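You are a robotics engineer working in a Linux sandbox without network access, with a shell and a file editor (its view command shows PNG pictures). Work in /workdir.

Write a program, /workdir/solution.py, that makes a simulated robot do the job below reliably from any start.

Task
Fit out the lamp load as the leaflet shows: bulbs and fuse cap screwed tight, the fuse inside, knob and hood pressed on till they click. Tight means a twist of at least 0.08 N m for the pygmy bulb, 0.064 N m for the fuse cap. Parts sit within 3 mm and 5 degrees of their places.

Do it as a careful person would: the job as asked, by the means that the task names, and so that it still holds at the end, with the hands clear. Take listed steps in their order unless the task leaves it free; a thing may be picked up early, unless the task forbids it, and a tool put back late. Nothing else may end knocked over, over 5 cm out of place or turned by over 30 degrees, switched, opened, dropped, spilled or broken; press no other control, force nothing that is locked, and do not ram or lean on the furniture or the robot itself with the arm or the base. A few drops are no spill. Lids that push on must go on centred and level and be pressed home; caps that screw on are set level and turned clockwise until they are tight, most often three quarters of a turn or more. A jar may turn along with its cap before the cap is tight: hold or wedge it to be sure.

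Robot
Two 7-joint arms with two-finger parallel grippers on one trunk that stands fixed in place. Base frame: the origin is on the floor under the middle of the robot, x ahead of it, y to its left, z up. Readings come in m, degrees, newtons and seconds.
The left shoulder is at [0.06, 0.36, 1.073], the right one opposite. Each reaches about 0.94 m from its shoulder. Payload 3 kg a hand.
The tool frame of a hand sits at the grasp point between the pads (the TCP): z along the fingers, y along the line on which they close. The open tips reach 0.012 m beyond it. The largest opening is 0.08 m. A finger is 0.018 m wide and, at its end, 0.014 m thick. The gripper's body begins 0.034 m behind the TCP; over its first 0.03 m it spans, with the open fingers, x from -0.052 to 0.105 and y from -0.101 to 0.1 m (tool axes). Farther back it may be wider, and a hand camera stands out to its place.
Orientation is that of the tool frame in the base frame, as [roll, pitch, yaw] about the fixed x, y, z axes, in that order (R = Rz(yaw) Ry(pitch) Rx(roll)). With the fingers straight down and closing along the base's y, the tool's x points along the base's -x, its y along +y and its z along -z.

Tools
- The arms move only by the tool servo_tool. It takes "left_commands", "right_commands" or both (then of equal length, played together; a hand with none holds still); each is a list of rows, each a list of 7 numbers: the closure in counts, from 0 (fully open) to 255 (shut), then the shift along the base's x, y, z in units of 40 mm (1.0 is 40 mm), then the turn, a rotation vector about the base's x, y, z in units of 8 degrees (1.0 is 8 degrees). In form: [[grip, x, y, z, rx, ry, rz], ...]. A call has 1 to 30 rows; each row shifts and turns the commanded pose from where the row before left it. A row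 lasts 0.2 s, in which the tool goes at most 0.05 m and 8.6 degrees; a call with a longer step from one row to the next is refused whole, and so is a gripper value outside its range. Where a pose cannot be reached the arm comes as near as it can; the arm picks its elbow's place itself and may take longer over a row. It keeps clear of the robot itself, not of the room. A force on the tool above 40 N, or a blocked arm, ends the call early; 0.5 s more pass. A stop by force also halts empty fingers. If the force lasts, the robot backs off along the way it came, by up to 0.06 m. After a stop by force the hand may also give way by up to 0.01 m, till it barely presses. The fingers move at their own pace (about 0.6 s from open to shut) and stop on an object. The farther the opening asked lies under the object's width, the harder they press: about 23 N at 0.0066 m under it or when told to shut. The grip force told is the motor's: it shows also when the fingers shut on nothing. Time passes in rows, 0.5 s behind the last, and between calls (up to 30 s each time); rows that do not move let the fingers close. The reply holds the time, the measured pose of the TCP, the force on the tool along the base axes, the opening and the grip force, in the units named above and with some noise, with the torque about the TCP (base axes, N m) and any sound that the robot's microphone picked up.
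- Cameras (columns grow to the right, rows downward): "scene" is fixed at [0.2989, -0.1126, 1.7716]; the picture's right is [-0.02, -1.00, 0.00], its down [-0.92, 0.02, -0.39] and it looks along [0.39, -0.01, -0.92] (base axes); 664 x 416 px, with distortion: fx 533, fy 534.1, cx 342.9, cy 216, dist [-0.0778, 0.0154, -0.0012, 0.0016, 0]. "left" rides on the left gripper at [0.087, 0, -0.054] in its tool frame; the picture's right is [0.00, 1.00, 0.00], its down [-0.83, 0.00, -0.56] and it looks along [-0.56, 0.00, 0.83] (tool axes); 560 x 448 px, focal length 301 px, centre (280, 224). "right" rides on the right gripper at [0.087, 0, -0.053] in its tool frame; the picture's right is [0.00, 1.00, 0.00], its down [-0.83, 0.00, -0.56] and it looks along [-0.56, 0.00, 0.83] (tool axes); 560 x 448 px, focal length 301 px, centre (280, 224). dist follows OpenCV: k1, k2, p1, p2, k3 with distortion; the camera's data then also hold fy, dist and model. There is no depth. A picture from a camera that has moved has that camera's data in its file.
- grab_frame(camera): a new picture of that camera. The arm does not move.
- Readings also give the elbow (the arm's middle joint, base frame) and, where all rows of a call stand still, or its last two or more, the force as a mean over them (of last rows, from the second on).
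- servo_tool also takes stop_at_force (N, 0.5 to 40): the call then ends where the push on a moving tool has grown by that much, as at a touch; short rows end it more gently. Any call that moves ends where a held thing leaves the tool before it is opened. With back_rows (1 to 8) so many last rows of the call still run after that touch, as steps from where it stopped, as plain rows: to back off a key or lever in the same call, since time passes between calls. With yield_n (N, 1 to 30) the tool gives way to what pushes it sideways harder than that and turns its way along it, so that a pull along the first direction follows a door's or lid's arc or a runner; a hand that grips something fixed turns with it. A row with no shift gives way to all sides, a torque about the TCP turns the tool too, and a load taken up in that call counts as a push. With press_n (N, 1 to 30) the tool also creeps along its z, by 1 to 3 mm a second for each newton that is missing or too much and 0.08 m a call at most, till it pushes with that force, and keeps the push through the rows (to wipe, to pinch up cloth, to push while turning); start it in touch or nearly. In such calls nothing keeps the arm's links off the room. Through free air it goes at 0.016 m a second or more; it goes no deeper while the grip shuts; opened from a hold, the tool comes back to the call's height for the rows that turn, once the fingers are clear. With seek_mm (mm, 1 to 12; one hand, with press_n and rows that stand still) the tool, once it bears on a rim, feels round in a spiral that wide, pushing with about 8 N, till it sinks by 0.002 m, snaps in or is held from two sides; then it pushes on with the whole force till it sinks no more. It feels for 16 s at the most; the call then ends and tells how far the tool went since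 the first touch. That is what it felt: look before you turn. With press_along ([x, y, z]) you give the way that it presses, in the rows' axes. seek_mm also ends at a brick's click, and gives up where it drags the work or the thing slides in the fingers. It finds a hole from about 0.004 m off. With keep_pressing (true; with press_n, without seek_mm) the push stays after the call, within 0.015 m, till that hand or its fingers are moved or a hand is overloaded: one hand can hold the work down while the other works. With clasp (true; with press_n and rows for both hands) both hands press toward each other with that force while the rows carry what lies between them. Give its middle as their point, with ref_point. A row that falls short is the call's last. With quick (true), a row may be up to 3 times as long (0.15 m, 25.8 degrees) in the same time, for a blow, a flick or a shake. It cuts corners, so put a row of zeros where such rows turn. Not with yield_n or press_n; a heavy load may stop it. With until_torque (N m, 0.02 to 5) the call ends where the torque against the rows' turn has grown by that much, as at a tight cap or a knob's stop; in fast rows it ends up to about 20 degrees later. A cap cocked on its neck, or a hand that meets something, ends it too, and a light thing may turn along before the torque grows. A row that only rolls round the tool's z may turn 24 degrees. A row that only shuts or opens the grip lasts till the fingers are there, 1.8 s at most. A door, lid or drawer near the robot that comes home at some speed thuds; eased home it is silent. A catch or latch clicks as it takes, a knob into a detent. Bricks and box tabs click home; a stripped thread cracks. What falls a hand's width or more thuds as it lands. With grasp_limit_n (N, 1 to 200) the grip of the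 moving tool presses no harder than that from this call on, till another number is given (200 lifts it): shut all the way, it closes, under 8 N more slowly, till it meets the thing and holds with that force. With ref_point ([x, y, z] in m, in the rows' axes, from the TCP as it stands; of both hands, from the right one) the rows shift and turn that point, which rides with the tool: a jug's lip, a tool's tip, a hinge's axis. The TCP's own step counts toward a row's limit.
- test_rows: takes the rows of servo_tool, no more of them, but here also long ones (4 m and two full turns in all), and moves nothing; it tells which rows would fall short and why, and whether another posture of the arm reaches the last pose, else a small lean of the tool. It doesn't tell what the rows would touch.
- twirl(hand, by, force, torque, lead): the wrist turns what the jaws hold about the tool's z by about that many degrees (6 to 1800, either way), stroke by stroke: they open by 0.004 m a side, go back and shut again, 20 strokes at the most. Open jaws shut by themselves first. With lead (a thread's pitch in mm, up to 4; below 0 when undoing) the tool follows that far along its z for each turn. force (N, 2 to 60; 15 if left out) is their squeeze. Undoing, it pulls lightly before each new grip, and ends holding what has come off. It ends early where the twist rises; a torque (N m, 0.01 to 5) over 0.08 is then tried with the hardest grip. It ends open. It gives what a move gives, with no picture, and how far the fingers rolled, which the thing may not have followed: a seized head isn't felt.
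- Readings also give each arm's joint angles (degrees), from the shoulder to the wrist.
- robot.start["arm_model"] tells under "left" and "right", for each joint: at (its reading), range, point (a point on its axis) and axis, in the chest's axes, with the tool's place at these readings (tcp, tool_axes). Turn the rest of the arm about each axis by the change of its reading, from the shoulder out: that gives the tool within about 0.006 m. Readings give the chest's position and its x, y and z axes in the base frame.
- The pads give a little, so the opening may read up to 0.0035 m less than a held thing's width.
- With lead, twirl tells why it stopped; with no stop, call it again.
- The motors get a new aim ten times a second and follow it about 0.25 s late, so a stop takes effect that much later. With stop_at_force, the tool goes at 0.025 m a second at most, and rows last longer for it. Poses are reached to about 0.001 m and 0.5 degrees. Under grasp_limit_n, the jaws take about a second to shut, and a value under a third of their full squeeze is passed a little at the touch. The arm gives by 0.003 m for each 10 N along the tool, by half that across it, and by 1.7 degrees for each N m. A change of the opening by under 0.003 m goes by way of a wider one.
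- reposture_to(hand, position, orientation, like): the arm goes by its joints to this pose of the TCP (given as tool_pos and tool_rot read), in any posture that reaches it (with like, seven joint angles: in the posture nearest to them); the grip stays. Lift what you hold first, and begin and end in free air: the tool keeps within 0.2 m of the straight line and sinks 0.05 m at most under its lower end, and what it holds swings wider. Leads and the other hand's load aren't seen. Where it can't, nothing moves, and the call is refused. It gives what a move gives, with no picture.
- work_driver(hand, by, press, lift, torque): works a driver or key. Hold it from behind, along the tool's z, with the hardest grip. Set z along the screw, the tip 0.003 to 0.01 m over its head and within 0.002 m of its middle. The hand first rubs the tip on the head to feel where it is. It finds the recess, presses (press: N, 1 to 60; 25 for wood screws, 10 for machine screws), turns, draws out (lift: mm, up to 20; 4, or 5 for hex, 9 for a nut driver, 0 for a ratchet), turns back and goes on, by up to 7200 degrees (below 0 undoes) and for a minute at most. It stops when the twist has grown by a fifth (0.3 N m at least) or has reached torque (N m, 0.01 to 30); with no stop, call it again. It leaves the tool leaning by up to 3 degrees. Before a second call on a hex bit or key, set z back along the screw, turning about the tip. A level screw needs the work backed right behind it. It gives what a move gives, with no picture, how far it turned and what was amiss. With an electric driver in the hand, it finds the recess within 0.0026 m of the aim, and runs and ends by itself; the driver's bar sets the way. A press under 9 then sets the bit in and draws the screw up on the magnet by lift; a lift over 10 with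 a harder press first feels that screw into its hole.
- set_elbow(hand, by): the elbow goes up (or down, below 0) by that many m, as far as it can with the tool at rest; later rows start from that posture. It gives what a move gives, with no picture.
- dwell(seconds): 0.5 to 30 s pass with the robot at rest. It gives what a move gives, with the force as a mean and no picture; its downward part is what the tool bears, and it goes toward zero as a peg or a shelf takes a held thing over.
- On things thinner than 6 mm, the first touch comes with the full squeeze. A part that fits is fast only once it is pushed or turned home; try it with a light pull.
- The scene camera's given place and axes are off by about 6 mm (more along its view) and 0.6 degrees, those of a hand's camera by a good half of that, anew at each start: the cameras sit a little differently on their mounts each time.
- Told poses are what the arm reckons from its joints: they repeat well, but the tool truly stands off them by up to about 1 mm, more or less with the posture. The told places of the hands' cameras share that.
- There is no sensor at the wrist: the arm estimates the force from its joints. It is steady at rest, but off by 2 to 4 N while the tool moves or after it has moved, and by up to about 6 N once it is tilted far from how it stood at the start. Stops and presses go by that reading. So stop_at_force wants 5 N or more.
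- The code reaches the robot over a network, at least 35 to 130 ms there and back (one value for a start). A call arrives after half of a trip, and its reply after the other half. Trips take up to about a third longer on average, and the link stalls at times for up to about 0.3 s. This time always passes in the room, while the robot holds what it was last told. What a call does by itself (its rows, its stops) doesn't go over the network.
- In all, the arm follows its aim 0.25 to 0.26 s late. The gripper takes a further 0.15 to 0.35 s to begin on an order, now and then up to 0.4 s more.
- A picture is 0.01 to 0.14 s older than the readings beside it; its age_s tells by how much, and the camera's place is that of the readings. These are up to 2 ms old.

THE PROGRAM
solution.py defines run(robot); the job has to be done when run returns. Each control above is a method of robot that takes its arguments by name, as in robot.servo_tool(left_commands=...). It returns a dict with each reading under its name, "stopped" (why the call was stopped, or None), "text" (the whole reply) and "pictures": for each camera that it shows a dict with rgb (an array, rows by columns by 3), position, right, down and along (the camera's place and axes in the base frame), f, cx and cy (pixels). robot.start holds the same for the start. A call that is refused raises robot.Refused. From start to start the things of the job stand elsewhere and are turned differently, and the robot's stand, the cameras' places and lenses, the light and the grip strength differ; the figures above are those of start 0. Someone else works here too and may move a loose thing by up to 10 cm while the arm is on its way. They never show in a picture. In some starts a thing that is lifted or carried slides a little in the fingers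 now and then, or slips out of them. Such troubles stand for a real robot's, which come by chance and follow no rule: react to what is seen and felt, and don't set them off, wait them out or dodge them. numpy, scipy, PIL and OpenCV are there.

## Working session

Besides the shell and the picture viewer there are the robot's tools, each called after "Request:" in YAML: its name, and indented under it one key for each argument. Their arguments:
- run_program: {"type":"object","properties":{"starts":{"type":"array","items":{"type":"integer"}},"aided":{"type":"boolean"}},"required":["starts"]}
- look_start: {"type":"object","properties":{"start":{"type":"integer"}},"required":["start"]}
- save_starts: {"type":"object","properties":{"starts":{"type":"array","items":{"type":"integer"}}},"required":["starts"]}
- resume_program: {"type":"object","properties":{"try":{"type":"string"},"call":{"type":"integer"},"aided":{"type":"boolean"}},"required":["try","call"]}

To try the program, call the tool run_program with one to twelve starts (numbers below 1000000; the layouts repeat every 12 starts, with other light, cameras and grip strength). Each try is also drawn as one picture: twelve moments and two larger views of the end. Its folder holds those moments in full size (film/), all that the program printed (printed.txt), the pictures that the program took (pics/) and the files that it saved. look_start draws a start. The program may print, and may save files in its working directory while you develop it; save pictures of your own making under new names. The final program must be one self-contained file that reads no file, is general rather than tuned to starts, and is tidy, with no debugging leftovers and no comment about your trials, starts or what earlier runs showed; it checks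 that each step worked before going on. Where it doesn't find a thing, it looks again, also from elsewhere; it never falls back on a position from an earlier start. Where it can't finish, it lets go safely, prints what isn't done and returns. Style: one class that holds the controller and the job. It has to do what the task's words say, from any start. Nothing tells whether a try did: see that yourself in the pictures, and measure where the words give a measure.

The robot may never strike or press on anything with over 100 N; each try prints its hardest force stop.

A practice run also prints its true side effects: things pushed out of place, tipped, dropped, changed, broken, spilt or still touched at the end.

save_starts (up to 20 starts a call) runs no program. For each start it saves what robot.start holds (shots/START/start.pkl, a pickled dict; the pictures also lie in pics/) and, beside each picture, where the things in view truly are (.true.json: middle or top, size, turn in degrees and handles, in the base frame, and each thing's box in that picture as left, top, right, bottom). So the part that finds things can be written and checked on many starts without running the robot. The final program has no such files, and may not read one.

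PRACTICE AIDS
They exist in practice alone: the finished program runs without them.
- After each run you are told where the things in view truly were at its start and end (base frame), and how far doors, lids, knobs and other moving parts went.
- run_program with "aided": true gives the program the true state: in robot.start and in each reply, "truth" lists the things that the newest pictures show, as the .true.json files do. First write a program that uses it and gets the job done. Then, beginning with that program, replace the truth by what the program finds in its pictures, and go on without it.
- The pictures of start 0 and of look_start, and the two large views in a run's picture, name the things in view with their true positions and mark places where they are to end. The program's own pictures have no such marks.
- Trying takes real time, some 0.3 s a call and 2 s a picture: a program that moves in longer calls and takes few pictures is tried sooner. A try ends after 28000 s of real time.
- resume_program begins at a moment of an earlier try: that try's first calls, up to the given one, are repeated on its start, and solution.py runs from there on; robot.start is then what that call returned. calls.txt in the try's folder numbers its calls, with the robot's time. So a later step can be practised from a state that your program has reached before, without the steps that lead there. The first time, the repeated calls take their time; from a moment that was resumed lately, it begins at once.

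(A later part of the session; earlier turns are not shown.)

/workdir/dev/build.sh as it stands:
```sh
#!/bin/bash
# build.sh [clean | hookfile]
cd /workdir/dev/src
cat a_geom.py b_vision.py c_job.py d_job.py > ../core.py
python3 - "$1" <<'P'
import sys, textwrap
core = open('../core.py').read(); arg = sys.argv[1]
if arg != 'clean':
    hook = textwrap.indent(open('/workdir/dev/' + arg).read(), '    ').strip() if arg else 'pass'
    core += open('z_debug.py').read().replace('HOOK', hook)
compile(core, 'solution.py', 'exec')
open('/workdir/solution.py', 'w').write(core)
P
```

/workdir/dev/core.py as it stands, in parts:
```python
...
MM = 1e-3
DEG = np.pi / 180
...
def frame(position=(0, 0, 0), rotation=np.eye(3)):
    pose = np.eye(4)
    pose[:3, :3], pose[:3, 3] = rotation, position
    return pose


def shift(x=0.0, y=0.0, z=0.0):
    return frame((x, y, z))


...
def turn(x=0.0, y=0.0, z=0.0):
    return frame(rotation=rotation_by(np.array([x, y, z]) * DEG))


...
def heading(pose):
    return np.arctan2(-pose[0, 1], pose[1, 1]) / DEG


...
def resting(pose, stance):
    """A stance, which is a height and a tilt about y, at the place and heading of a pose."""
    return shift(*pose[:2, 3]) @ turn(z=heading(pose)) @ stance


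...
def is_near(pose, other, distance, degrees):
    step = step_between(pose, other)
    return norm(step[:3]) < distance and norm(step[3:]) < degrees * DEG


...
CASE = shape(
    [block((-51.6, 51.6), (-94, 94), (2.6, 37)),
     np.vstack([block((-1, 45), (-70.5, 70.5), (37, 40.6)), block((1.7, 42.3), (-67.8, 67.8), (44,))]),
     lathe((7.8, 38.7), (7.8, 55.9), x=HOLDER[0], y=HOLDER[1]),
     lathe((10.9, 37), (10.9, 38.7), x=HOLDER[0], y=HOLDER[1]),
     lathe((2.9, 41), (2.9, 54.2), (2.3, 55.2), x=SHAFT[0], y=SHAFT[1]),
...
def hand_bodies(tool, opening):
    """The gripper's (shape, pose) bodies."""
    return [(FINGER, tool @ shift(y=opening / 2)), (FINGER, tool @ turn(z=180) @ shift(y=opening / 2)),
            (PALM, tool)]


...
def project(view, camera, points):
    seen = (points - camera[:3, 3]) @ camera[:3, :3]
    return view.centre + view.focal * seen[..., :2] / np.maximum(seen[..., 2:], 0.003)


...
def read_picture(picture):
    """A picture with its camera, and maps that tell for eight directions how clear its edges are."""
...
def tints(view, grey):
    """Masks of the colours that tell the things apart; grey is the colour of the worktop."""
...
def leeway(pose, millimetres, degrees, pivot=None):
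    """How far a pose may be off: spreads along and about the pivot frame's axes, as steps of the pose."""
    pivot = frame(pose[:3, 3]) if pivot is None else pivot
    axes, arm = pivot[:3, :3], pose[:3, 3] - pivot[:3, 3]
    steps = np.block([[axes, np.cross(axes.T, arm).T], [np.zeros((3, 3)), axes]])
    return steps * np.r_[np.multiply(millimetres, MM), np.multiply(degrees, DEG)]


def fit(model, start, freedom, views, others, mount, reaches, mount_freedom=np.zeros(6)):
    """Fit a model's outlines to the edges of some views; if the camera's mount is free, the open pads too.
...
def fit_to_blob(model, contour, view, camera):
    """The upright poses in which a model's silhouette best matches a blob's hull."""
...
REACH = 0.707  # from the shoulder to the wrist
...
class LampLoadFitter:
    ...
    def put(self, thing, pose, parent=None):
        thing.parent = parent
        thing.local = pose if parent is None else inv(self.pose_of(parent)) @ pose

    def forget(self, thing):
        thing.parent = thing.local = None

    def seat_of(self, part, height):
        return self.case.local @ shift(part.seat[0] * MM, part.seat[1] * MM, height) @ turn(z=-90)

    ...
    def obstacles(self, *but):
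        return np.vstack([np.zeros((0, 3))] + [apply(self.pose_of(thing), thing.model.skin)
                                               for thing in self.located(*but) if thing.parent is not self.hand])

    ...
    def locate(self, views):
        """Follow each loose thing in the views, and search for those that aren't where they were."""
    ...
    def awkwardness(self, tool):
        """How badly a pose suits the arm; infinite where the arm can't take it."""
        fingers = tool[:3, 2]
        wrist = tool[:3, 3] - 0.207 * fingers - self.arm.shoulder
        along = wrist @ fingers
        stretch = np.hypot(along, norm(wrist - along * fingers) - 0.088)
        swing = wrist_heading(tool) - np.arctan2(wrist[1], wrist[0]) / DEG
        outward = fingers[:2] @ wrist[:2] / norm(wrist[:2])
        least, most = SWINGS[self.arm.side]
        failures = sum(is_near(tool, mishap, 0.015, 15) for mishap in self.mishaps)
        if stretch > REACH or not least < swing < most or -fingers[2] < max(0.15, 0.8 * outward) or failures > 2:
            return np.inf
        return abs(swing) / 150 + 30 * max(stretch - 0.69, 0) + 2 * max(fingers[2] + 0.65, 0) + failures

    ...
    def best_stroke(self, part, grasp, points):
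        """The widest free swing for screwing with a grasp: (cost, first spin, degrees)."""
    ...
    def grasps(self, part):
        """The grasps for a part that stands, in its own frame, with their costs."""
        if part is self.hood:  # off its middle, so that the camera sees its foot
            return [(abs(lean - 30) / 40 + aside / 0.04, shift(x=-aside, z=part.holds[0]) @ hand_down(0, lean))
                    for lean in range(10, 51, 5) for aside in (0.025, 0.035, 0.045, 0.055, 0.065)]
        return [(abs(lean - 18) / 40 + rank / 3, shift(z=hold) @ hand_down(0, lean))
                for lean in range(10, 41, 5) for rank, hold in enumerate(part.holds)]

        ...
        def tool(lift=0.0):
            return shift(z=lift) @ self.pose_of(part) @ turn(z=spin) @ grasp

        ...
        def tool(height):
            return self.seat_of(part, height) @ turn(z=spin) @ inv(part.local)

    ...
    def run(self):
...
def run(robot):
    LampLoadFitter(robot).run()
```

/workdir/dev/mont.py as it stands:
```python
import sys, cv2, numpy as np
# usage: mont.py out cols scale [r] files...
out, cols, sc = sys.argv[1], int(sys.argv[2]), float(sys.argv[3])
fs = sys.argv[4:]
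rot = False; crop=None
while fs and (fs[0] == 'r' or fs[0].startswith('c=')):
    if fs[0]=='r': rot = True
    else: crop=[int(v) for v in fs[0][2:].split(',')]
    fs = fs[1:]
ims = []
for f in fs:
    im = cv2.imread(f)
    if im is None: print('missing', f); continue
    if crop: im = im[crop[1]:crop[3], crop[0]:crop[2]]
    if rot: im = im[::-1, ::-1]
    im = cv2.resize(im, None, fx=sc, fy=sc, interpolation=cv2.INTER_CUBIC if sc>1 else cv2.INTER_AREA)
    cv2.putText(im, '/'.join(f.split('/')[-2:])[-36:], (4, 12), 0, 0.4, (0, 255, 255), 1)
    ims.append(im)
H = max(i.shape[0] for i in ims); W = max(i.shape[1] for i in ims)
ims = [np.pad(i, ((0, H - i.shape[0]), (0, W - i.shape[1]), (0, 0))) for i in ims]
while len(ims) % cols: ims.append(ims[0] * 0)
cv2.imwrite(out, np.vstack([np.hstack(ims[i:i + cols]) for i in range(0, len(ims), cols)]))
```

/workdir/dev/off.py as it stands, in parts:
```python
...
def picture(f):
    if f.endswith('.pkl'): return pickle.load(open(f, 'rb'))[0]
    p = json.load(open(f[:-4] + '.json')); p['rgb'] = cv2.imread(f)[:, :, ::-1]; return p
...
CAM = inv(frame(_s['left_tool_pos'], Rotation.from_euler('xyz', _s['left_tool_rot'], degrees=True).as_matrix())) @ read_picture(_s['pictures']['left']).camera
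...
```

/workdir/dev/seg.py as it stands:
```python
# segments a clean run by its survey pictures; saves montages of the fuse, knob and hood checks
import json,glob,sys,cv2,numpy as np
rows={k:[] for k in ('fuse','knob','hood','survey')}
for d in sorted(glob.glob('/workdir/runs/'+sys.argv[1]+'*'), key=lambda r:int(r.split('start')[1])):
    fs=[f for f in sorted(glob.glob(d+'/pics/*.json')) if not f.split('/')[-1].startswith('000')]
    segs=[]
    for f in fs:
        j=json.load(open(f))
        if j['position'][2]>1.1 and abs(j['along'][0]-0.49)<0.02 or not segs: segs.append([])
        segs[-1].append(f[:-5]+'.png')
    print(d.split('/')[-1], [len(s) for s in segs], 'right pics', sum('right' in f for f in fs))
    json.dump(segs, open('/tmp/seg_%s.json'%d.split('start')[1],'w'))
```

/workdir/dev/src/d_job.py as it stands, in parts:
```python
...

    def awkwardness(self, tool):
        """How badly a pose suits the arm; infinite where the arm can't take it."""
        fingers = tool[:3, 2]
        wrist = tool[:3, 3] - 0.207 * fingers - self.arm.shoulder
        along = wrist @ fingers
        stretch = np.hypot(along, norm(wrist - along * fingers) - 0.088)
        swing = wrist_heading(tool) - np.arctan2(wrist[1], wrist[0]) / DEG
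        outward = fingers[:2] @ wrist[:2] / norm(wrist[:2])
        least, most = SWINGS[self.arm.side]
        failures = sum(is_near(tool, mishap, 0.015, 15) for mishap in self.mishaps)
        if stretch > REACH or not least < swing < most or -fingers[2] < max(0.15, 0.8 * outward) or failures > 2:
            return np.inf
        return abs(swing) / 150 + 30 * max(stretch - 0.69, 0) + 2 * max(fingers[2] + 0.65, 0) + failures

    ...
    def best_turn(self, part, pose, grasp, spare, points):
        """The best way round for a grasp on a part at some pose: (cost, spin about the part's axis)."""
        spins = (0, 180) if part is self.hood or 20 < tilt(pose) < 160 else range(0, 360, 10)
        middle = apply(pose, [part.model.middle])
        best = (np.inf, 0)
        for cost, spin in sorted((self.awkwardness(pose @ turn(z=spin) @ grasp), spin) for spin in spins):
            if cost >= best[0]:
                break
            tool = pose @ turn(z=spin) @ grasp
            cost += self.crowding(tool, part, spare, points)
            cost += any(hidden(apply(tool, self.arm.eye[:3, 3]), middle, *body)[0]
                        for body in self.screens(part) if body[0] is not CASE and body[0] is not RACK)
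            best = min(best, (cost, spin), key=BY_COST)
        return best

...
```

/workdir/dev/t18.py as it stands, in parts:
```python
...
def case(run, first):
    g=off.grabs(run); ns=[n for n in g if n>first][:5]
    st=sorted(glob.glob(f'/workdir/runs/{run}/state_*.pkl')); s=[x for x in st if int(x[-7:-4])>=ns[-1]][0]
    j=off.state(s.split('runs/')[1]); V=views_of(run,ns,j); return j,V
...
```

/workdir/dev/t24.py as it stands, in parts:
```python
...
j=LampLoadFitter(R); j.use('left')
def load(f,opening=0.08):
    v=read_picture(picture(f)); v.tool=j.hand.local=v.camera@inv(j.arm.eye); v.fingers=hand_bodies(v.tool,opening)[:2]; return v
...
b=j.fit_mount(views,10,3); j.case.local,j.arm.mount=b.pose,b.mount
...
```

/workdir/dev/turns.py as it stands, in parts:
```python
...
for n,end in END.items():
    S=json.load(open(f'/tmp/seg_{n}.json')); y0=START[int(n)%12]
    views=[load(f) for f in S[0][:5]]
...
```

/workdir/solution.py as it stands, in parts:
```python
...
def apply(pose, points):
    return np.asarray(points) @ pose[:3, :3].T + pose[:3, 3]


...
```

```bash
cd /workdir/dev; cat h_reach.py; ls ../runs | sed 's/_start.*//' | uniq -c | tr '\n' ' '; grep -l "stretch\|reach" ../runs/*/printed.txt | head -20; python3 - <<'E'
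import json,glob
for i in range(12):
    f=sorted(glob.glob(f'/workdir/shots/{i}/**/*scene*.true.json',recursive=True))[0]
    t=json.load(open(f))
    if i==0: print(json.dumps(t)[:2500])
E
```

```text
job.park_right_hand()
job.move(shift(0.6, 0.2, 1.1) @ hand_down(0, 0), 0.04)
job.move(shift(0.95, 0.2, 1.15) @ hand_down(0, 0), 0.04)
job.play([job.row()] * 2)
job.move(shift(0.6, 0.2, 1.1) @ hand_down(0, 0), 0.04)
job.play([job.row()] * 2)
job.aim = job.measured()
job.move(shift(0.6, 0.2, 1.1) @ hand_down(0, 0), 0.04)
job.move(shift(0.6, 0.2, 1.1) @ hand_down(105, 0), 0.04)
job.move(shift(0.6, 0.2, 1.1) @ hand_down(-245, 0), 0.04)
job.move(shift(0.6, 0.2, 1.1) @ hand_down(0, 0), 0.04)
job.play([job.row()] * 2)
print(open('log.txt').read())
return
      1 002       1 003       1 004       1 005       1 006       1 007       1 008       1 009      12 010       1 011       1 012       1 013       1 014       1 015       4 016       8 017       6 018       2 019       8 020       8 022       2 023       1 024       4 025      12 026       2 027       1 028       4 029      12 030       1 031       4 032       1 033       1 034       1 035       1 036       8 037       1 038       2 039       1 040       1 041       3 042       4 043       1 044      12 045      12 046      12 047      12 048 ../runs/004_start0/printed.txt
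{"time_s": 0.0, "things": [{"name": "slim fuse", "centre": [0.837, 0.224, 0.76], "size": [0.006, 0.006, 0.032], "yaw": -88.0, "tilt": 0, "foot_top_z": [0.744, 0.776], "box": [177, 166, 183, 173]}, {"name": "pygmy bulb", "centre": [0.696, 0.217, 0.771], "size": [0.026, 0.025, 0.054], "yaw": -88.0, "tilt": 0, "foot_top_z": [0.744, 0.798], "box": [166, 220, 182, 237]}, {"name": "pygmy bulb", "centre": [0.743, 0.219, 0.771], "size": [0.026, 0.025, 0.054], "yaw": -88.0, "tilt": 0, "foot_top_z": [0.744, 0.798], "box": [168, 199, 183, 215]}, {"name": "pygmy bulb", "centre": [0.79, 0.221, 0.771], "size": [0.026, 0.025, 0.054], "yaw": -88.0, "tilt": 0, "foot_top_z": [0.744, 0.798], "box": [170, 178, 184, 194]}, {"name": "fuse cap", "centre": [0.681, 0.076, 0.753], "size": [0.024, 0.024, 0.027], "yaw": -95.0, "tilt": 0, "foot_top_z": [0.74, 0.767], "box": [239, 232, 253, 247]}, {"name": "cream knob", "centre": [0.687, -0.016, 0.749], "size": [0.025, 0.025, 0.018], "yaw": -91.0, "tilt": 0, "foot_top_z": [0.74, 0.758], "box": [286, 230, 298, 244]}, {"name": "amber hood", "centre": [0.751, -0.106, 0.78], "size": [0.148, 0.053, 0.08], "yaw": 11.0, "tilt": 0, "foot_top_z": [0.74, 0.82], "box": [315, 158, 357, 244]}, {"name": "soldering iron", "centre": [0.66, 0.5, 0.802], "size": [0.18, 0.017, 0.017], "yaw": 0.0, "tilt": 0, "foot_top_z": [0.794, 0.811], "box": [33, 201, 38, 218]}, {"name": "iron cord", "centre": [0.658, 0.429, 0.767], "corners": [[0.841, 0.471, 0.774], [0.532, 0.493, 0.782], [0.531, 0.421, 0.762], [0.794, 0.411, 0.762]], "top_z": 0.804, "box": [58, 167, 97, 320]}, {"name": "iron rest", "centre": [0.671, 0.5, 0.789], "size": [0.07, 0.171, 0.058], "yaw": -90.0, "tilt": 0, "foot_top_z": [0.76, 0.818], "box": [24, 197, 63, 237]}, {"name": "bulb rack", "centre": [0.766, 0.22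, 0.748], "size": [0.04, 0.19, 0.016], "yaw": -88.0, "tilt": 0, "foot_top_z": [0.74, 0.756], "box": [167, 161, 194, 248]}]}
```

```bash
cd /workdir/dev; grep -l "hand_down(105" ../runs/*/solution.py; for d in $(grep -l "hand_down(105" ../runs/*/solution.py); do cut -c1-330 $(dirname $d)/printed.txt | head -40; done; grep -n -i "stretch\|reach" ../runs/004_start0/printed.txt | cut -c1-300 | head -30; python3 - <<'E'
import sys; sys.path.insert(0,'/workdir/dev')
import pickle, numpy as np
s=pickle.load(open('/workdir/shots/0/start.pkl','rb'))
m=s['arm_model']['left']
for k,v in m.items(): print(k, np.round(v,4).tolist())
E
```

```text
../runs/024_start0/solution.py
   #1 2s servo0  (511.4 280.0 1075.4) 0/0 F 0.6 0.8 -0.5 Mz -0.01 w79.9 0.1 off -0.1 -0.5 0.0|0.0 0.0 0.0 
   #2 3s servo5  (599.8 199.6 1099.8) -0/0 F 1.7 0.1 0.2 Mz 0.02 w79.9 0.0 off -0.2 -0.4 -0.2|-0.0 0.1 -0.0 
   #3 6s servo10  (800.7 200.4 1128.2) 0/0 F 1.7 0.6 -1.7 Mz 0.09 w79.9 0.1 off -149.3 0.4 -21.8|0.0 -0.1 0.0 
   #4 6s servo2  (800.5 200.4 1128.1) 0/0 F 1.4 0.8 -2.1 Mz 0.09 w79.9 0.0 off -149.5 0.4 -21.9|0.0 0.0 0.0 
   #5 10s servo10  (450.7 200.4 1078.3) 0/0 F 1.0 -1.8 -1.2 Mz -0.04 w79.9 0.1 off -149.3 0.4 -21.7|0.0 -0.1 0.0 
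   #6 10s servo2  (450.8 200.3 1078.3) 0/0 F 0.6 -1.8 -0.8 Mz -0.07 w79.9 0.1 off -149.2 0.3 -21.7|0.0 0.0 0.0 
   #7 12s servo5  (600.0 200.3 1099.1) -0/0 F 2.4 0.8 -0.1 Mz 0.09 w79.9 0.0 off 0.0 0.3 -0.9|-0.0 0.1 -0.0 
   #8 18s servo14  (599.7 200.3 1099.6) 0/105 F 2.7 0.2 -0.9 Mz 0.07 w79.9 0.1 off -0.3 0.3 -0.4|0.2 -0.1 0.3 
   #9 24s servo30  (599.6 199.6 1100.1) -0/-145 F -0.1 -0.5 -1.0 Mz 0.03 w79.9 0.0 off -0.4 -0.4 0.1|-0.0 -0.1 100.1 
   #10 31s servo13  (599.8 199.8 1100.4) 0/115 F 1.4 1.3 -1.9 Mz 0.07 w79.9 0.1 off -0.2 -0.2 0.4|0.0 -0.0 0.1 
   #11 37s servo30  (600.3 200.1 1099.4) 0/0 F 1.6 0.9 1.0 Mz 0.06 w79.9 0.1 off 0.3 0.1 -0.6|0.0 -0.1 0.5 
   #12 38s servo1  (599.7 199.8 1100.2) 0/0 F 0.7 0.7 0.3 Mz 0.06 w79.9 0.1 off -0.3 -0.2 0.2|0.0 -0.1 0.3 
   #13 39s servo2  (599.7 199.8 1100.2) 0/0 F 0.9 1.5 0.4 Mz 0.07 w79.9 0.1 off -0.3 -0.2 0.2|0.0 -0.1 0.3 

1:[0.8165, 0.104, 0.83] 0 0 every row is in reach ['stopped', 'text', 'every row is in reach', 'pictures']
2:[0.8165, 0.104, 0.83] -22 15 every row is in reach ['stopped', 'text', 'every row is in reach', 'pictures']
3:[0.8165, 0.06, 0.83] 0 0 left hand would fall short: row 1 (row 1: the arm is stretched; short by 0.008 m and 0.0 degrees; no clear posture reaches the last pose from here; it does with the tool turned by [0.0, -30.0, 0.0] degrees about the base axes) ['stopped', 'text', 'left hand would fall shor
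4:[0.8165, 0.06, 0.83] -22 15 every row is in reach ['stopped', 'text', 'every row is in reach', 'pictures']
5:[0.8165, 0.016, 0.83] 0 0 left hand would fall short: row 1 (row 1: the arm is stretched; short by 0.03 m and 0.0 degrees; no clear posture reaches the last pose from here; it does with the tool turned by [0.0, -30.0, 0.0] degrees about the base axes) ['stopped', 'text', 'left hand would fall shor
6:[0.8165, 0.016, 0.83] -22 15 every row is in reach ['stopped', 'text', 'every row is in reach', 'pictures']
7:[0.765, 0.002, 0.8] 0 0 every row is in reach ['stopped', 'text', 'every row is in reach', 'pictures']
8:[0.765, 0.002, 0.8] -22 15 every row is in reach ['stopped', 'text', 'every row is in reach', 'pictures']
at [4.22, -15.48, 5.45, 134.9, 1.67, 60.53, 8.66]
range [[-164.0, 164.0], [-99.0, 99.0], [-164.0, 164.0], [6.0, 174.0], [-164.0, 164.0], [-33.0, 179.0], [-209.0, 119.0]]
point [[0.06, 0.36, 0.0], [0.06, 0.36, 0.0], [-0.0241, 0.3662, 0.3045], [0.0543, 0.3526, 0.3265], [0.4245, 0.2938, 0.2093], [0.4245, 0.2938, 0.2093], [0.5115, 0.2806, 0.1023]]
axis [[0.0, 0.0, -1.0], [0.0735, 0.9973, 0.0], [0.2661, -0.0196, -0.9637], [0.1645, 0.9861, 0.0254], [-0.8607, 0.1309, 0.4921], [0.1504, 0.9886, -0.0001], [0.0002, 0.0001, 1.0]]Traceback (most recent call last):
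  File "<stdin>", line 5, in <module>
    return _wrapfunc(a, 'round', decimals=decimals, out=out)
    return _wrapit(obj, method, *args, **kwds)
    result = getattr(arr, method)(*args, **kwds)
numpy._core._exceptions._UFuncOutputCastingError: Cannot cast ufunc 'multiply' output from dtype('float64') to dtype('bool') with casting rule 'same_kind'
```

```bash
cd /workdir/dev; cat > t25.py <<'E'
# top views of the worktop from each layout's first survey picture, in the case's neighbourhood
import sys, json, pickle, numpy as np, cv2
sys.path.insert(0,'/workdir/dev')
from off import picture, CAM
from core import *
ims=[]
for n in range(204,216):
    S=json.load(open(f'/tmp/seg_{n}.json'))
    def load(f):
        v=read_picture(picture(f)); v.tool=v.camera@inv(CAM); v.fingers=hand_bodies(v.tool,0.08)[:2]; return v
    views=[load(f) for f in S[0][:5]]
    pose=frame((0.795,0.06,0.74))
    v=views[0]; blue=tints(v,np.median(v.image.reshape(-1,3),axis=0))['blue']
    blob=max(cv2.findContours(blue.astype(np.uint8), cv2.RETR_EXTERNAL, cv2.CHAIN_APPROX_NONE)[0],key=cv2.contourArea)
    fits=[fit(CASE,p,leeway(p,(10,10,20),(1,1,4)),[v],[],np.eye(4),(6,4,3,2)) for p in fit_to_blob(CASE.outlines[0],blob[:,0].astype(float),v,v.camera)]
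    p=max(fits,key=lambda r:r.support*(r.seen>100)).pose; pose=resting(p,shift(z=p[2,3]))
    r=fit(CASE,pose,leeway(pose,[10]*3,(0.1,0.1,3)),views,[],np.eye(4),(20,14,10,7,5,3,2,2),np.repeat([4*MM,0.6*DEG],3))
    o=r.pose[:3,3]; v=load(S[1][0])
    xs=np.arange(0.15,-0.25,-0.001); ys=np.arange(0.3,-0.3,-0.001)
    X,Y=np.meshgrid(xs,ys,indexing='ij'); P=o+np.stack([X,Y,0*X],-1).reshape(-1,3)
    px=project(v,v.camera@r.mount,P).reshape(*X.shape,2).astype(np.float32)
    im=cv2.remap(np.clip(v.image[:,:,::-1]*1.3,0,255).astype(np.uint8),px[...,0],px[...,1],cv2.INTER_LINEAR)
    cv2.rectangle(im,(300-160,150+85),(300+160,150+125),(0,255,0),1)
    for x in (150,175,200): cv2.line(im,(290,150+x),(310,150+x),(0,0,255),1)
    cv2.putText(im,f'{n%12} {o.round(3)}',(5,15),0,0.55,(0,255,255),1); ims.append(cv2.resize(im,None,fx=0.8,fy=0.8))
    print(n,o.round(3),round(heading(r.pose),1))
cv2.imwrite('/tmp/m.png',np.vstack([np.hstack(ims[i:i+3]) for i in range(0,12,3)]))
E
python3 t25.py
```

```text
204 [0.795 0.06  0.74 ] 0.1
205 [0.794 0.06  0.739] 0.0
206 [0.795 0.06  0.74 ] 0.0
207 [0.796 0.061 0.74 ] 0.2
208 [0.795 0.06  0.739] 0.0
209 [0.794 0.059 0.74 ] -0.0
210 [0.795 0.06  0.74 ] 0.0
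211 [0.795 0.061 0.739] 0.2
212 [0.795 0.062 0.739] 0.0
213 [0.794 0.059 0.739] -0.0
214 [0.794 0.061 0.739] -0.2
215 [0.795 0.062 0.739] 0.2
```

View /tmp/m.png

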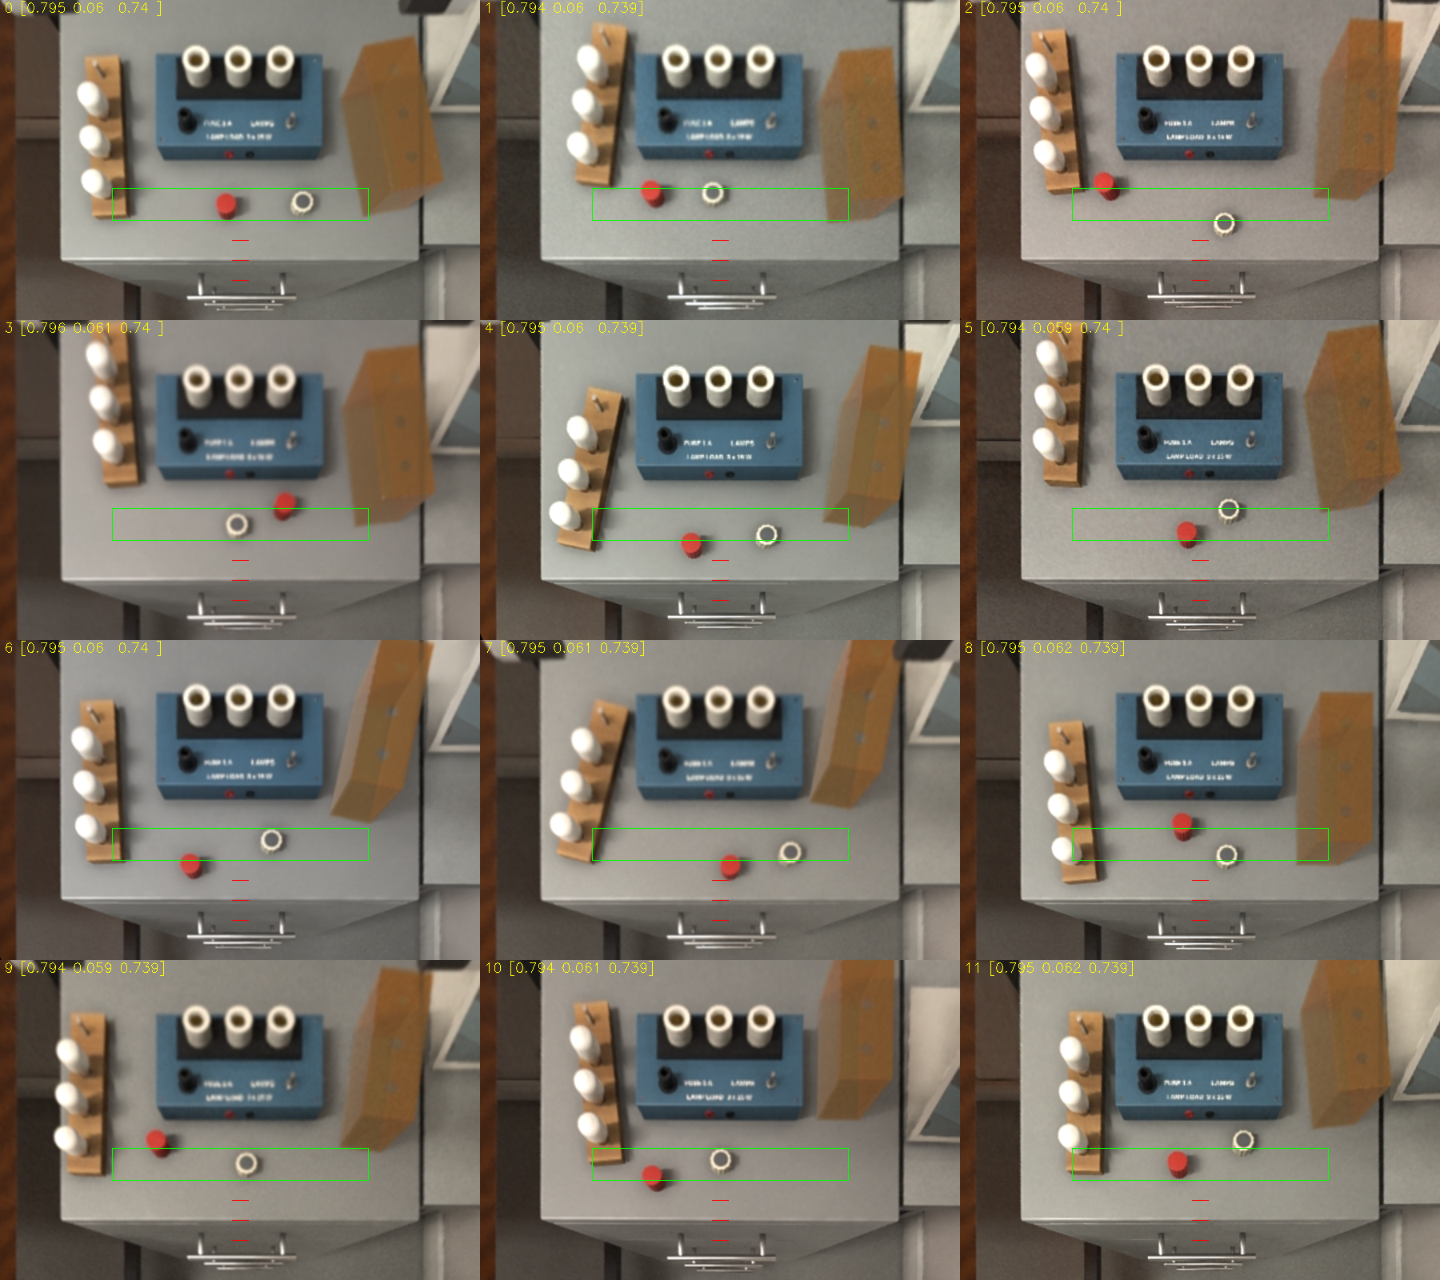

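```bash
cd /workdir/dev; python3 - <<'E'
import glob
for f in glob.glob('src/*.py'):
    s=open(f).read()
    old="""        failures = sum(is_near(tool, mishap, 0.015, 15) for mishap in self.mishaps)
        if stretch > REACH or not"""
    new="""        reach = REACH + 4 * MM * bool(self.load())  # a grip isn't given up over a slight shift in the fingers
        failures = sum(is_near(tool, mishap, 0.015, 15) for mishap in self.mishaps)
        if stretch > reach or not"""
    if old in s:
        open(f,'w').write(s.replace(old,new)); print('edited',f)
E
cat src/{a_geom,b_vision,c_job,d_job}.py > core.py; diff core.py ../solution.py; cat >> t24.py <<'E'
print('strokes, empty hand / loaded')
j.forget(j.hood); j.locate([load(f) for f in S[0][:5]])
for yaw in (0,-6):
  j.case.local=frame(j.case.local[:3,3])@turn(z=yaw)
  for k,p in enumerate(j.parts[:3]+[j.cap]):
    for q in j.parts[:-1]: j.forget(q)
    for q in j.parts[:j.parts.index(p)] if False else [q for i,q in enumerate(j.parts[:-1]) if i<(k if k<3 else 4)]: j.put(q,j.seat_of(q,q.home),j.case)
    pts=j.obstacles(p); out=[]
    for c,g in j.grasps(p)[:8]:
        a=j.best_stroke(p,g,pts); p.parent,p.local=j.hand,inv(g); b=j.best_stroke(p,g,pts); j.forget(p)
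        out.append(f'{int(a[1])}/{a[2]}'+('' if a[1:]==b[1:] else f'->{int(b[1])}/{b[2]}'))
    print(yaw,p.name,k,out)
E
python3 t24.py | tail -32
```

```text
edited src/d_job.py
875d874
<         reach = REACH + 4 * MM * bool(self.load())  # a grip isn't given up over a slight shift in the fingers
877c876
<         if stretch > reach or not least < swing < most or -fingers[2] < max(0.15, 0.8 * outward) or failures > 2:
---
>         if stretch > REACH or not least < swing < most or -fingers[2] < max(0.15, 0.8 * outward) or failures > 2:
True True True
in hand True [-0.0002  0.0003 -0.0006 -0.0039  0.0009  0.0059]
   spin 0 stretch 0.7075 swing -83.2 awk 1.0794670175822754 crowd 0.0
   spin 180 stretch 0.7746 swing 114.1 awk inf crowd 0.0
   best (np.float64(2.0794670175822754), 0, 0)
hood at [ 0.6704 -0.0998  0.7389] -179.6
plan [-0.025  0.     0.07 ] 150.0 180
   spin 0 stretch 0.7063 swing -83.3 awk 1.0448004984902262 crowd 0.0
   spin 180 stretch 0.7755 swing 113.9 awk inf crowd 0.0
True True True
in hand True [-0.0001  0.0001 -0.0005 -0.0024  0.0027  0.0056]
   spin 0 stretch 0.7069 swing -83.1 awk 1.0613981261244412 crowd 0.0
   spin 180 stretch 0.7752 swing 114.2 awk inf crowd 0.0
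   best (np.float64(2.061398126124441), 0, 0)
hood at [ 0.6709 -0.1     0.739 ] 179.9
plan [-0.025  0.     0.07 ] 150.0 180
   spin 0 stretch 0.7060 swing -83.2 awk 1.035988580393482 crowd 0.0
   spin 180 stretch 0.7758 swing 114.0 awk inf crowd 0.0
True True True
in hand True [-0.0002  0.     -0.0002 -0.0017  0.0029 -0.0019]
   spin 0 stretch 0.7064 swing -83.4 awk 1.0475350900444016 crowd 0.0
   spin 180 stretch 0.7757 swing 114.0 awk inf crowd 0.0
   best (np.float64(2.0475350900444016), 0, 0)
strokes, empty hand / loaded
0 bulb 0 ['-28/20', '-28/20', '104/76->108/88', '104/76->108/84', '112/96', '112/96', '112/96', '112/96']
0 bulb 1 ['120/96', '120/96', '120/96', '120/96', '120/96', '120/96', '120/96', '120/96']
0 bulb 2 ['56/36->56/44', '56/36->56/44', '52/44->52/52', '52/44->52/52', '52/52->52/56', '52/52->52/56', '52/52->52/56', '48/48->48/52']
0 fuse cap 3 ['116/96', '112/96', '116/96', '112/96', '116/96', '112/96', '116/96', '116/96']
-6 bulb 0 ['-28/20->96/48', '-28/20->92/44', '116/88->120/96', '112/84->120/96', '120/96', '120/96', '120/96', '120/96']
-6 bulb 1 ['124/96', '124/96', '124/96', '124/96', '124/96', '124/96', '124/96', '124/96']
-6 bulb 2 ['56/28->56/40', '56/28->56/36', '56/44->52/44', '52/40->52/44', '52/44->52/48', '52/44->52/48', '52/48->52/52', '48/44']
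-6 fuse cap 3 ['120/96', '112/96', '120/96', '112/96', '120/96', '112/96', '120/96', '116/96']
```

```bash
cd /workdir/dev; python3 - <<'E'
from off import *
for n,k in ((205,1),(205,2),(205,3),(211,1),(211,2)):
    S=json.load(open(f'/tmp/seg_{n}.json'))
    print(n,k,[(f.split('/')[-1][:3],round(heading(load(f).tool),1),round(load(f).tool[2,3]*1e3,1)) for f in S[k]])
E
sed -n 84,146p ../runs/048_start205/calls.txt | awk '{printf "%s:%s%s ", $1,$2,($4=="grab_frame"?"G":"")}'
```

```text
205 1 [('018', np.float64(-0.4), np.float64(1065.3)), ('021', np.float64(-10.0), np.float64(832.2)), ('025', np.float64(-10.0), np.float64(787.4)), ('033', np.float64(21.7), np.float64(859.9)), ('035', np.float64(21.7), np.float64(851.7)), ('038', np.float64(21.7), np.float64(850.6)), ('041', np.float64(21.7), np.float64(850.5)), ('063', np.float64(-0.4), np.float64(835.8)), ('077', np.float64(0.0), np.float64(833.3)), ('091', np.float64(-0.2), np.float64(832.2))]
205 2 [('094', np.float64(0.2), np.float64(1065.7)), ('097', np.float64(-10.2), np.float64(832.1)), ('101', np.float64(-10.2), np.float64(788.0)), ('108', np.float64(28.7), np.float64(860.5)), ('112', np.float64(29.1), np.float64(852.7)), ('114', np.float64(29.1), np.float64(851.5)), ('116', np.float64(29.1), np.float64(851.4)), ('135', np.float64(-1.1), np.float64(836.1)), ('148', np.float64(-0.7), np.float64(833.1)), ('160', np.float64(-0.5), np.float64(833.0))]
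205 3 [('164', np.float64(-0.5), np.float64(1066.3)), ('166', np.float64(-20.2), np.float64(832.9)), ('170', np.float64(-20.2), np.float64(788.4)), ('176', np.float64(-43.2), np.float64(860.2)), ('178', np.float64(-43.2), np.float64(856.2)), ('180', np.float64(-39.7), np.float64(864.6)), ('182', np.float64(-39.7), np.float64(856.0)), ('184', np.float64(-39.7), np.float64(854.8)), ('212', np.float64(-39.4), np.float64(836.3)), ('233', np.float64(-39.3), np.float64(833.0)), ('247', np.float64(-39.1), np.float64(832.3))]
211 1 [('018', np.float64(-0.2), np.float64(1065.0)), ('021', np.float64(-9.9), np.float64(831.7)), ('025', np.float64(-9.9), np.float64(787.0)), ('033', np.float64(22.0), np.float64(859.9)), ('035', np.float64(22.0), np.float64(852.0)), ('037', np.float64(22.0), np.float64(850.0)), ('039', np.float64(22.0), np.float64(850.0)), ('062', np.float64(-0.0), np.float64(835.3)), ('076', np.float64(0.1), np.float64(831.6)), ('090', np.float64(0.1), np.float64(831.3)), ('101', np.float64(-0.2), np.float64(832.5))]
211 2 [('105', np.float64(0.0), np.float64(1065.4)), ('107', np.float64(-10.0), np.float64(832.3)), ('111', np.float64(-10.0), np.float64(787.2)), ('117', np.float64(29.6), np.float64(859.1)), ('119', np.float64(29.6), np.float64(850.9)), ('137', np.float64(-0.9), np.float64(836.1)), ('150', np.float64(-0.8), np.float64(831.6)), ('162', np.float64(-1.0), np.float64(831.2))]
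84:211.5 85:215.2 86:215.4G 87:216.8 88:217.8 89:218.8 90:219.0G 91:220.1 92:220.3G 93:221.4 94:221.6G 95:222.7 96:225.2 97:226.1 98:229.1 99:230.3 100:236.1 101:239.2 102:244.1 103:247.2 104:252.1 105:255.1 106:260.1 107:263.2 108:264.4 109:266.8 110:267.0G 111:270.0 112:273.0 113:278.0 114:281.1 115:286.0 116:289.0 117:294.1 118:297.1 119:298.5 120:301.0 121:301.1G 122:304.1 123:307.1 124:312.1 125:315.2 126:319.8 127:320.7 128:323.2 129:325.5 130:326.9 131:328.6 132:328.7G 133:330.4 134:333.9 135:334.0G 136:338.9 137:339.0G 138:340.1 139:342.1 140:343.0 141:343.1G 142:344.3 143:345.3 144:347.1 145:352.4 146:352.6G 
```

```bash
cd /workdir/dev; cp old/src_v5/d_job.py src/d_job.py; python3 - <<'E'
f='src/d_job.py'; s=open(f).read()
def rep(a,b):
    global s
    assert s.count(a)==1,a
    s=s.replace(a,b)
rep("def awkwardness(self, tool):","def awkwardness(self, tool, reach=REACH):")
rep("if stretch > REACH or not","if stretch > reach or not")
rep("""        middle = apply(pose, [part.model.middle])
        best = (np.inf, 0)
        for cost, spin in sorted((self.awkwardness(pose @ turn(z=spin) @ grasp), spin) for spin in spins):
""","""        reach = REACH + 4 * MM * (part.parent is self.hand)  # a grip isn't given up over a slight shift
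        middle = apply(pose, [part.model.middle])
        best = (np.inf, 0)
        for cost, spin in sorted((self.awkwardness(pose @ turn(z=spin) @ grasp, reach), spin) for spin in spins):
""")
open(f,'w').write(s)
E
./build.sh clean; diff old/solution_v5.py ../solution.py; awk 'length>120' ../solution.py | wc -l; python3 t24.py | tail -32; grep -n "__eq__\|class Record\|Record =" ../solution.py
```

```text
866c866
<     def awkwardness(self, tool):
---
>     def awkwardness(self, tool, reach=REACH):
876c876
<         if stretch > REACH or not least < swing < most or -fingers[2] < max(0.15, 0.8 * outward) or failures > 2:
---
>         if stretch > reach or not least < swing < most or -fingers[2] < max(0.15, 0.8 * outward) or failures > 2:
891a892
>         reach = REACH + 4 * MM * (part.parent is self.hand)  # a grip isn't given up over a slight shift
894c895
<         for cost, spin in sorted((self.awkwardness(pose @ turn(z=spin) @ grasp), spin) for spin in spins):
---
>         for cost, spin in sorted((self.awkwardness(pose @ turn(z=spin) @ grasp, reach), spin) for spin in spins):
0
True True True
in hand True [-0.0002  0.0003 -0.0006 -0.0039  0.0009  0.0059]
   spin 0 stretch 0.7075 swing -83.2 awk inf crowd 0.0
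   spin 180 stretch 0.7746 swing 114.1 awk inf crowd 0.0
   best (np.float64(2.0794670175822754), 0, 0)
hood at [ 0.6704 -0.0998  0.7389] -179.6
plan [-0.025  0.     0.07 ] 150.0 180
   spin 0 stretch 0.7063 swing -83.3 awk 1.0448004984902262 crowd 0.0
   spin 180 stretch 0.7755 swing 113.9 awk inf crowd 0.0
True True True
in hand True [-0.0001  0.0001 -0.0005 -0.0024  0.0027  0.0056]
   spin 0 stretch 0.7069 swing -83.1 awk 1.0613981261244412 crowd 0.0
   spin 180 stretch 0.7752 swing 114.2 awk inf crowd 0.0
   best (np.float64(2.061398126124441), 0, 0)
hood at [ 0.6709 -0.1     0.739 ] 179.9
plan [-0.025  0.     0.07 ] 150.0 180
   spin 0 stretch 0.7060 swing -83.2 awk 1.035988580393482 crowd 0.0
   spin 180 stretch 0.7758 swing 114.0 awk inf crowd 0.0
True True True
in hand True [-0.0002  0.     -0.0002 -0.0017  0.0029 -0.0019]
   spin 0 stretch 0.7064 swing -83.4 awk 1.0475350900444016 crowd 0.0
   spin 180 stretch 0.7757 swing 114.0 awk inf crowd 0.0
   best (np.float64(2.0475350900444016), 0, 0)
strokes, empty hand / loaded
0 bulb 0 ['-28/20', '-28/20', '104/76', '104/76', '112/96', '112/96', '112/96', '112/96']
0 bulb 1 ['120/96', '120/96', '120/96', '120/96', '120/96', '120/96', '120/96', '120/96']
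0 bulb 2 ['56/36', '56/36', '52/44', '52/44', '52/52', '52/52', '52/52', '48/48']
0 fuse cap 3 ['116/96', '112/96', '116/96', '112/96', '116/96', '112/96', '116/96', '116/96']
-6 bulb 0 ['-28/20', '-28/20', '116/88', '112/84', '120/96', '120/96', '120/96', '120/96']
-6 bulb 1 ['124/96', '124/96', '124/96', '124/96', '124/96', '124/96', '124/96', '124/96']
-6 bulb 2 ['56/28', '56/28', '56/44', '52/40', '52/44', '52/44', '52/48', '48/44']
-6 fuse cap 3 ['120/96', '112/96', '120/96', '112/96', '120/96', '112/96', '120/96', '116/96']
```

Request:
run_program:
  starts: [207]

```text
start 207: the program ran to its end; ended at 849 s after 377 calls; force stops 0; side effects: none; picture: runs/049_start207/film.png
truly, at the start (base frame, m): slim fuse middle [0.902, 0.216, 0.76], turned -86.0 degrees; pygmy bulb middle [0.761, 0.205, 0.771], turned -86.0 degrees; pygmy bulb middle [0.808, 0.209, 0.771], turned -86.0 degrees; pygmy bulb middle [0.855, 0.212, 0.771], turned -86.0 degrees; fuse cap middle [0.705, 0.007, 0.753], turned -110.0 degrees; cream knob middle [0.683, 0.064, 0.749], turned -86.0 degrees; amber hood middle [0.762, -0.101, 0.78], turned 6.0 degrees; leaflet middle [0.867, -0.382, 0.873], turned -91.0 degrees; iron cord middle [0.658, 0.429, 0.767]; soldering iron middle [0.66, 0.5, 0.802], turned 0.0 degrees; iron rest middle [0.671, 0.5, 0.789], turned -90.0 degrees; lamp load case middle [0.795, 0.06, 0.772], turned -90.0 degrees; bulb rack middle [0.831, 0.211, 0.748], turned -86.0 degrees
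truly, at the end (base frame, m): pygmy bulb middle [0.811, 0.014, 0.816], turned 120.0 degrees; pygmy bulb middle [0.819, 0.101, 0.816], turned 129.0 degrees; pygmy bulb middle [0.815, 0.057, 0.816], turned 83.0 degrees; fuse cap middle [0.769, 0.119, 0.801], turned -59.0 degrees; cream knob middle [0.759, 0.004, 0.79], turned -78.0 degrees; amber hood middle [0.815, 0.057, 0.817], turned -95.0 degrees; iron cord middle [0.658, 0.429, 0.767]; iron rest middle [0.671, 0.5, 0.789], turned -90.0 degrees
truly, parts that move: top drawer unit drawer slides from 0 (shut) to 485 (open) mm: 0 at the start, 0 to 0 on the way, 0 at the end; top middle parts cabinet drawer slides from 0 (shut) to 125 (open) mm: 0 at the start, 0 to 0 on the way, 0 at the end; temperature dial turns from 0 (shut) to 240 (open) degrees: 0 at the start, 0 to 0 on the way, 0 at the end; bottom left parts cabinet drawer slides from 0 (shut) to 125 (open) mm: 0 at the start, 0 to 0 on the way, 0 at the end; middle left parts cabinet drawer slides from 0 (shut) to 125 (open) mm: 0 at the start, 0 to 0 on the way, 0 at the end; middle drawer unit drawer slides from 0 (shut) to 485 (open) mm: 0 at the start, 0 to 0 on the way, 0 at the end; middle middle parts cabinet drawer slides from 0 (shut) to 125 (open) mm: 0 at the start, 0 to 0 on the way, 0 at the end
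```

```bash
cd /workdir/dev; python3 seg.py 049; cat ../runs/049_start207/printed.txt; python3 - <<'E'
import json,subprocess
S=json.load(open('/tmp/seg_207.json'))
subprocess.run(['python3','mont.py','/tmp/m.png','5','0.5','r']+S[-1])
E
```

```text
049_start207 [5, 12, 8, 9, 8, 10, 6, 9] right pics 0
```

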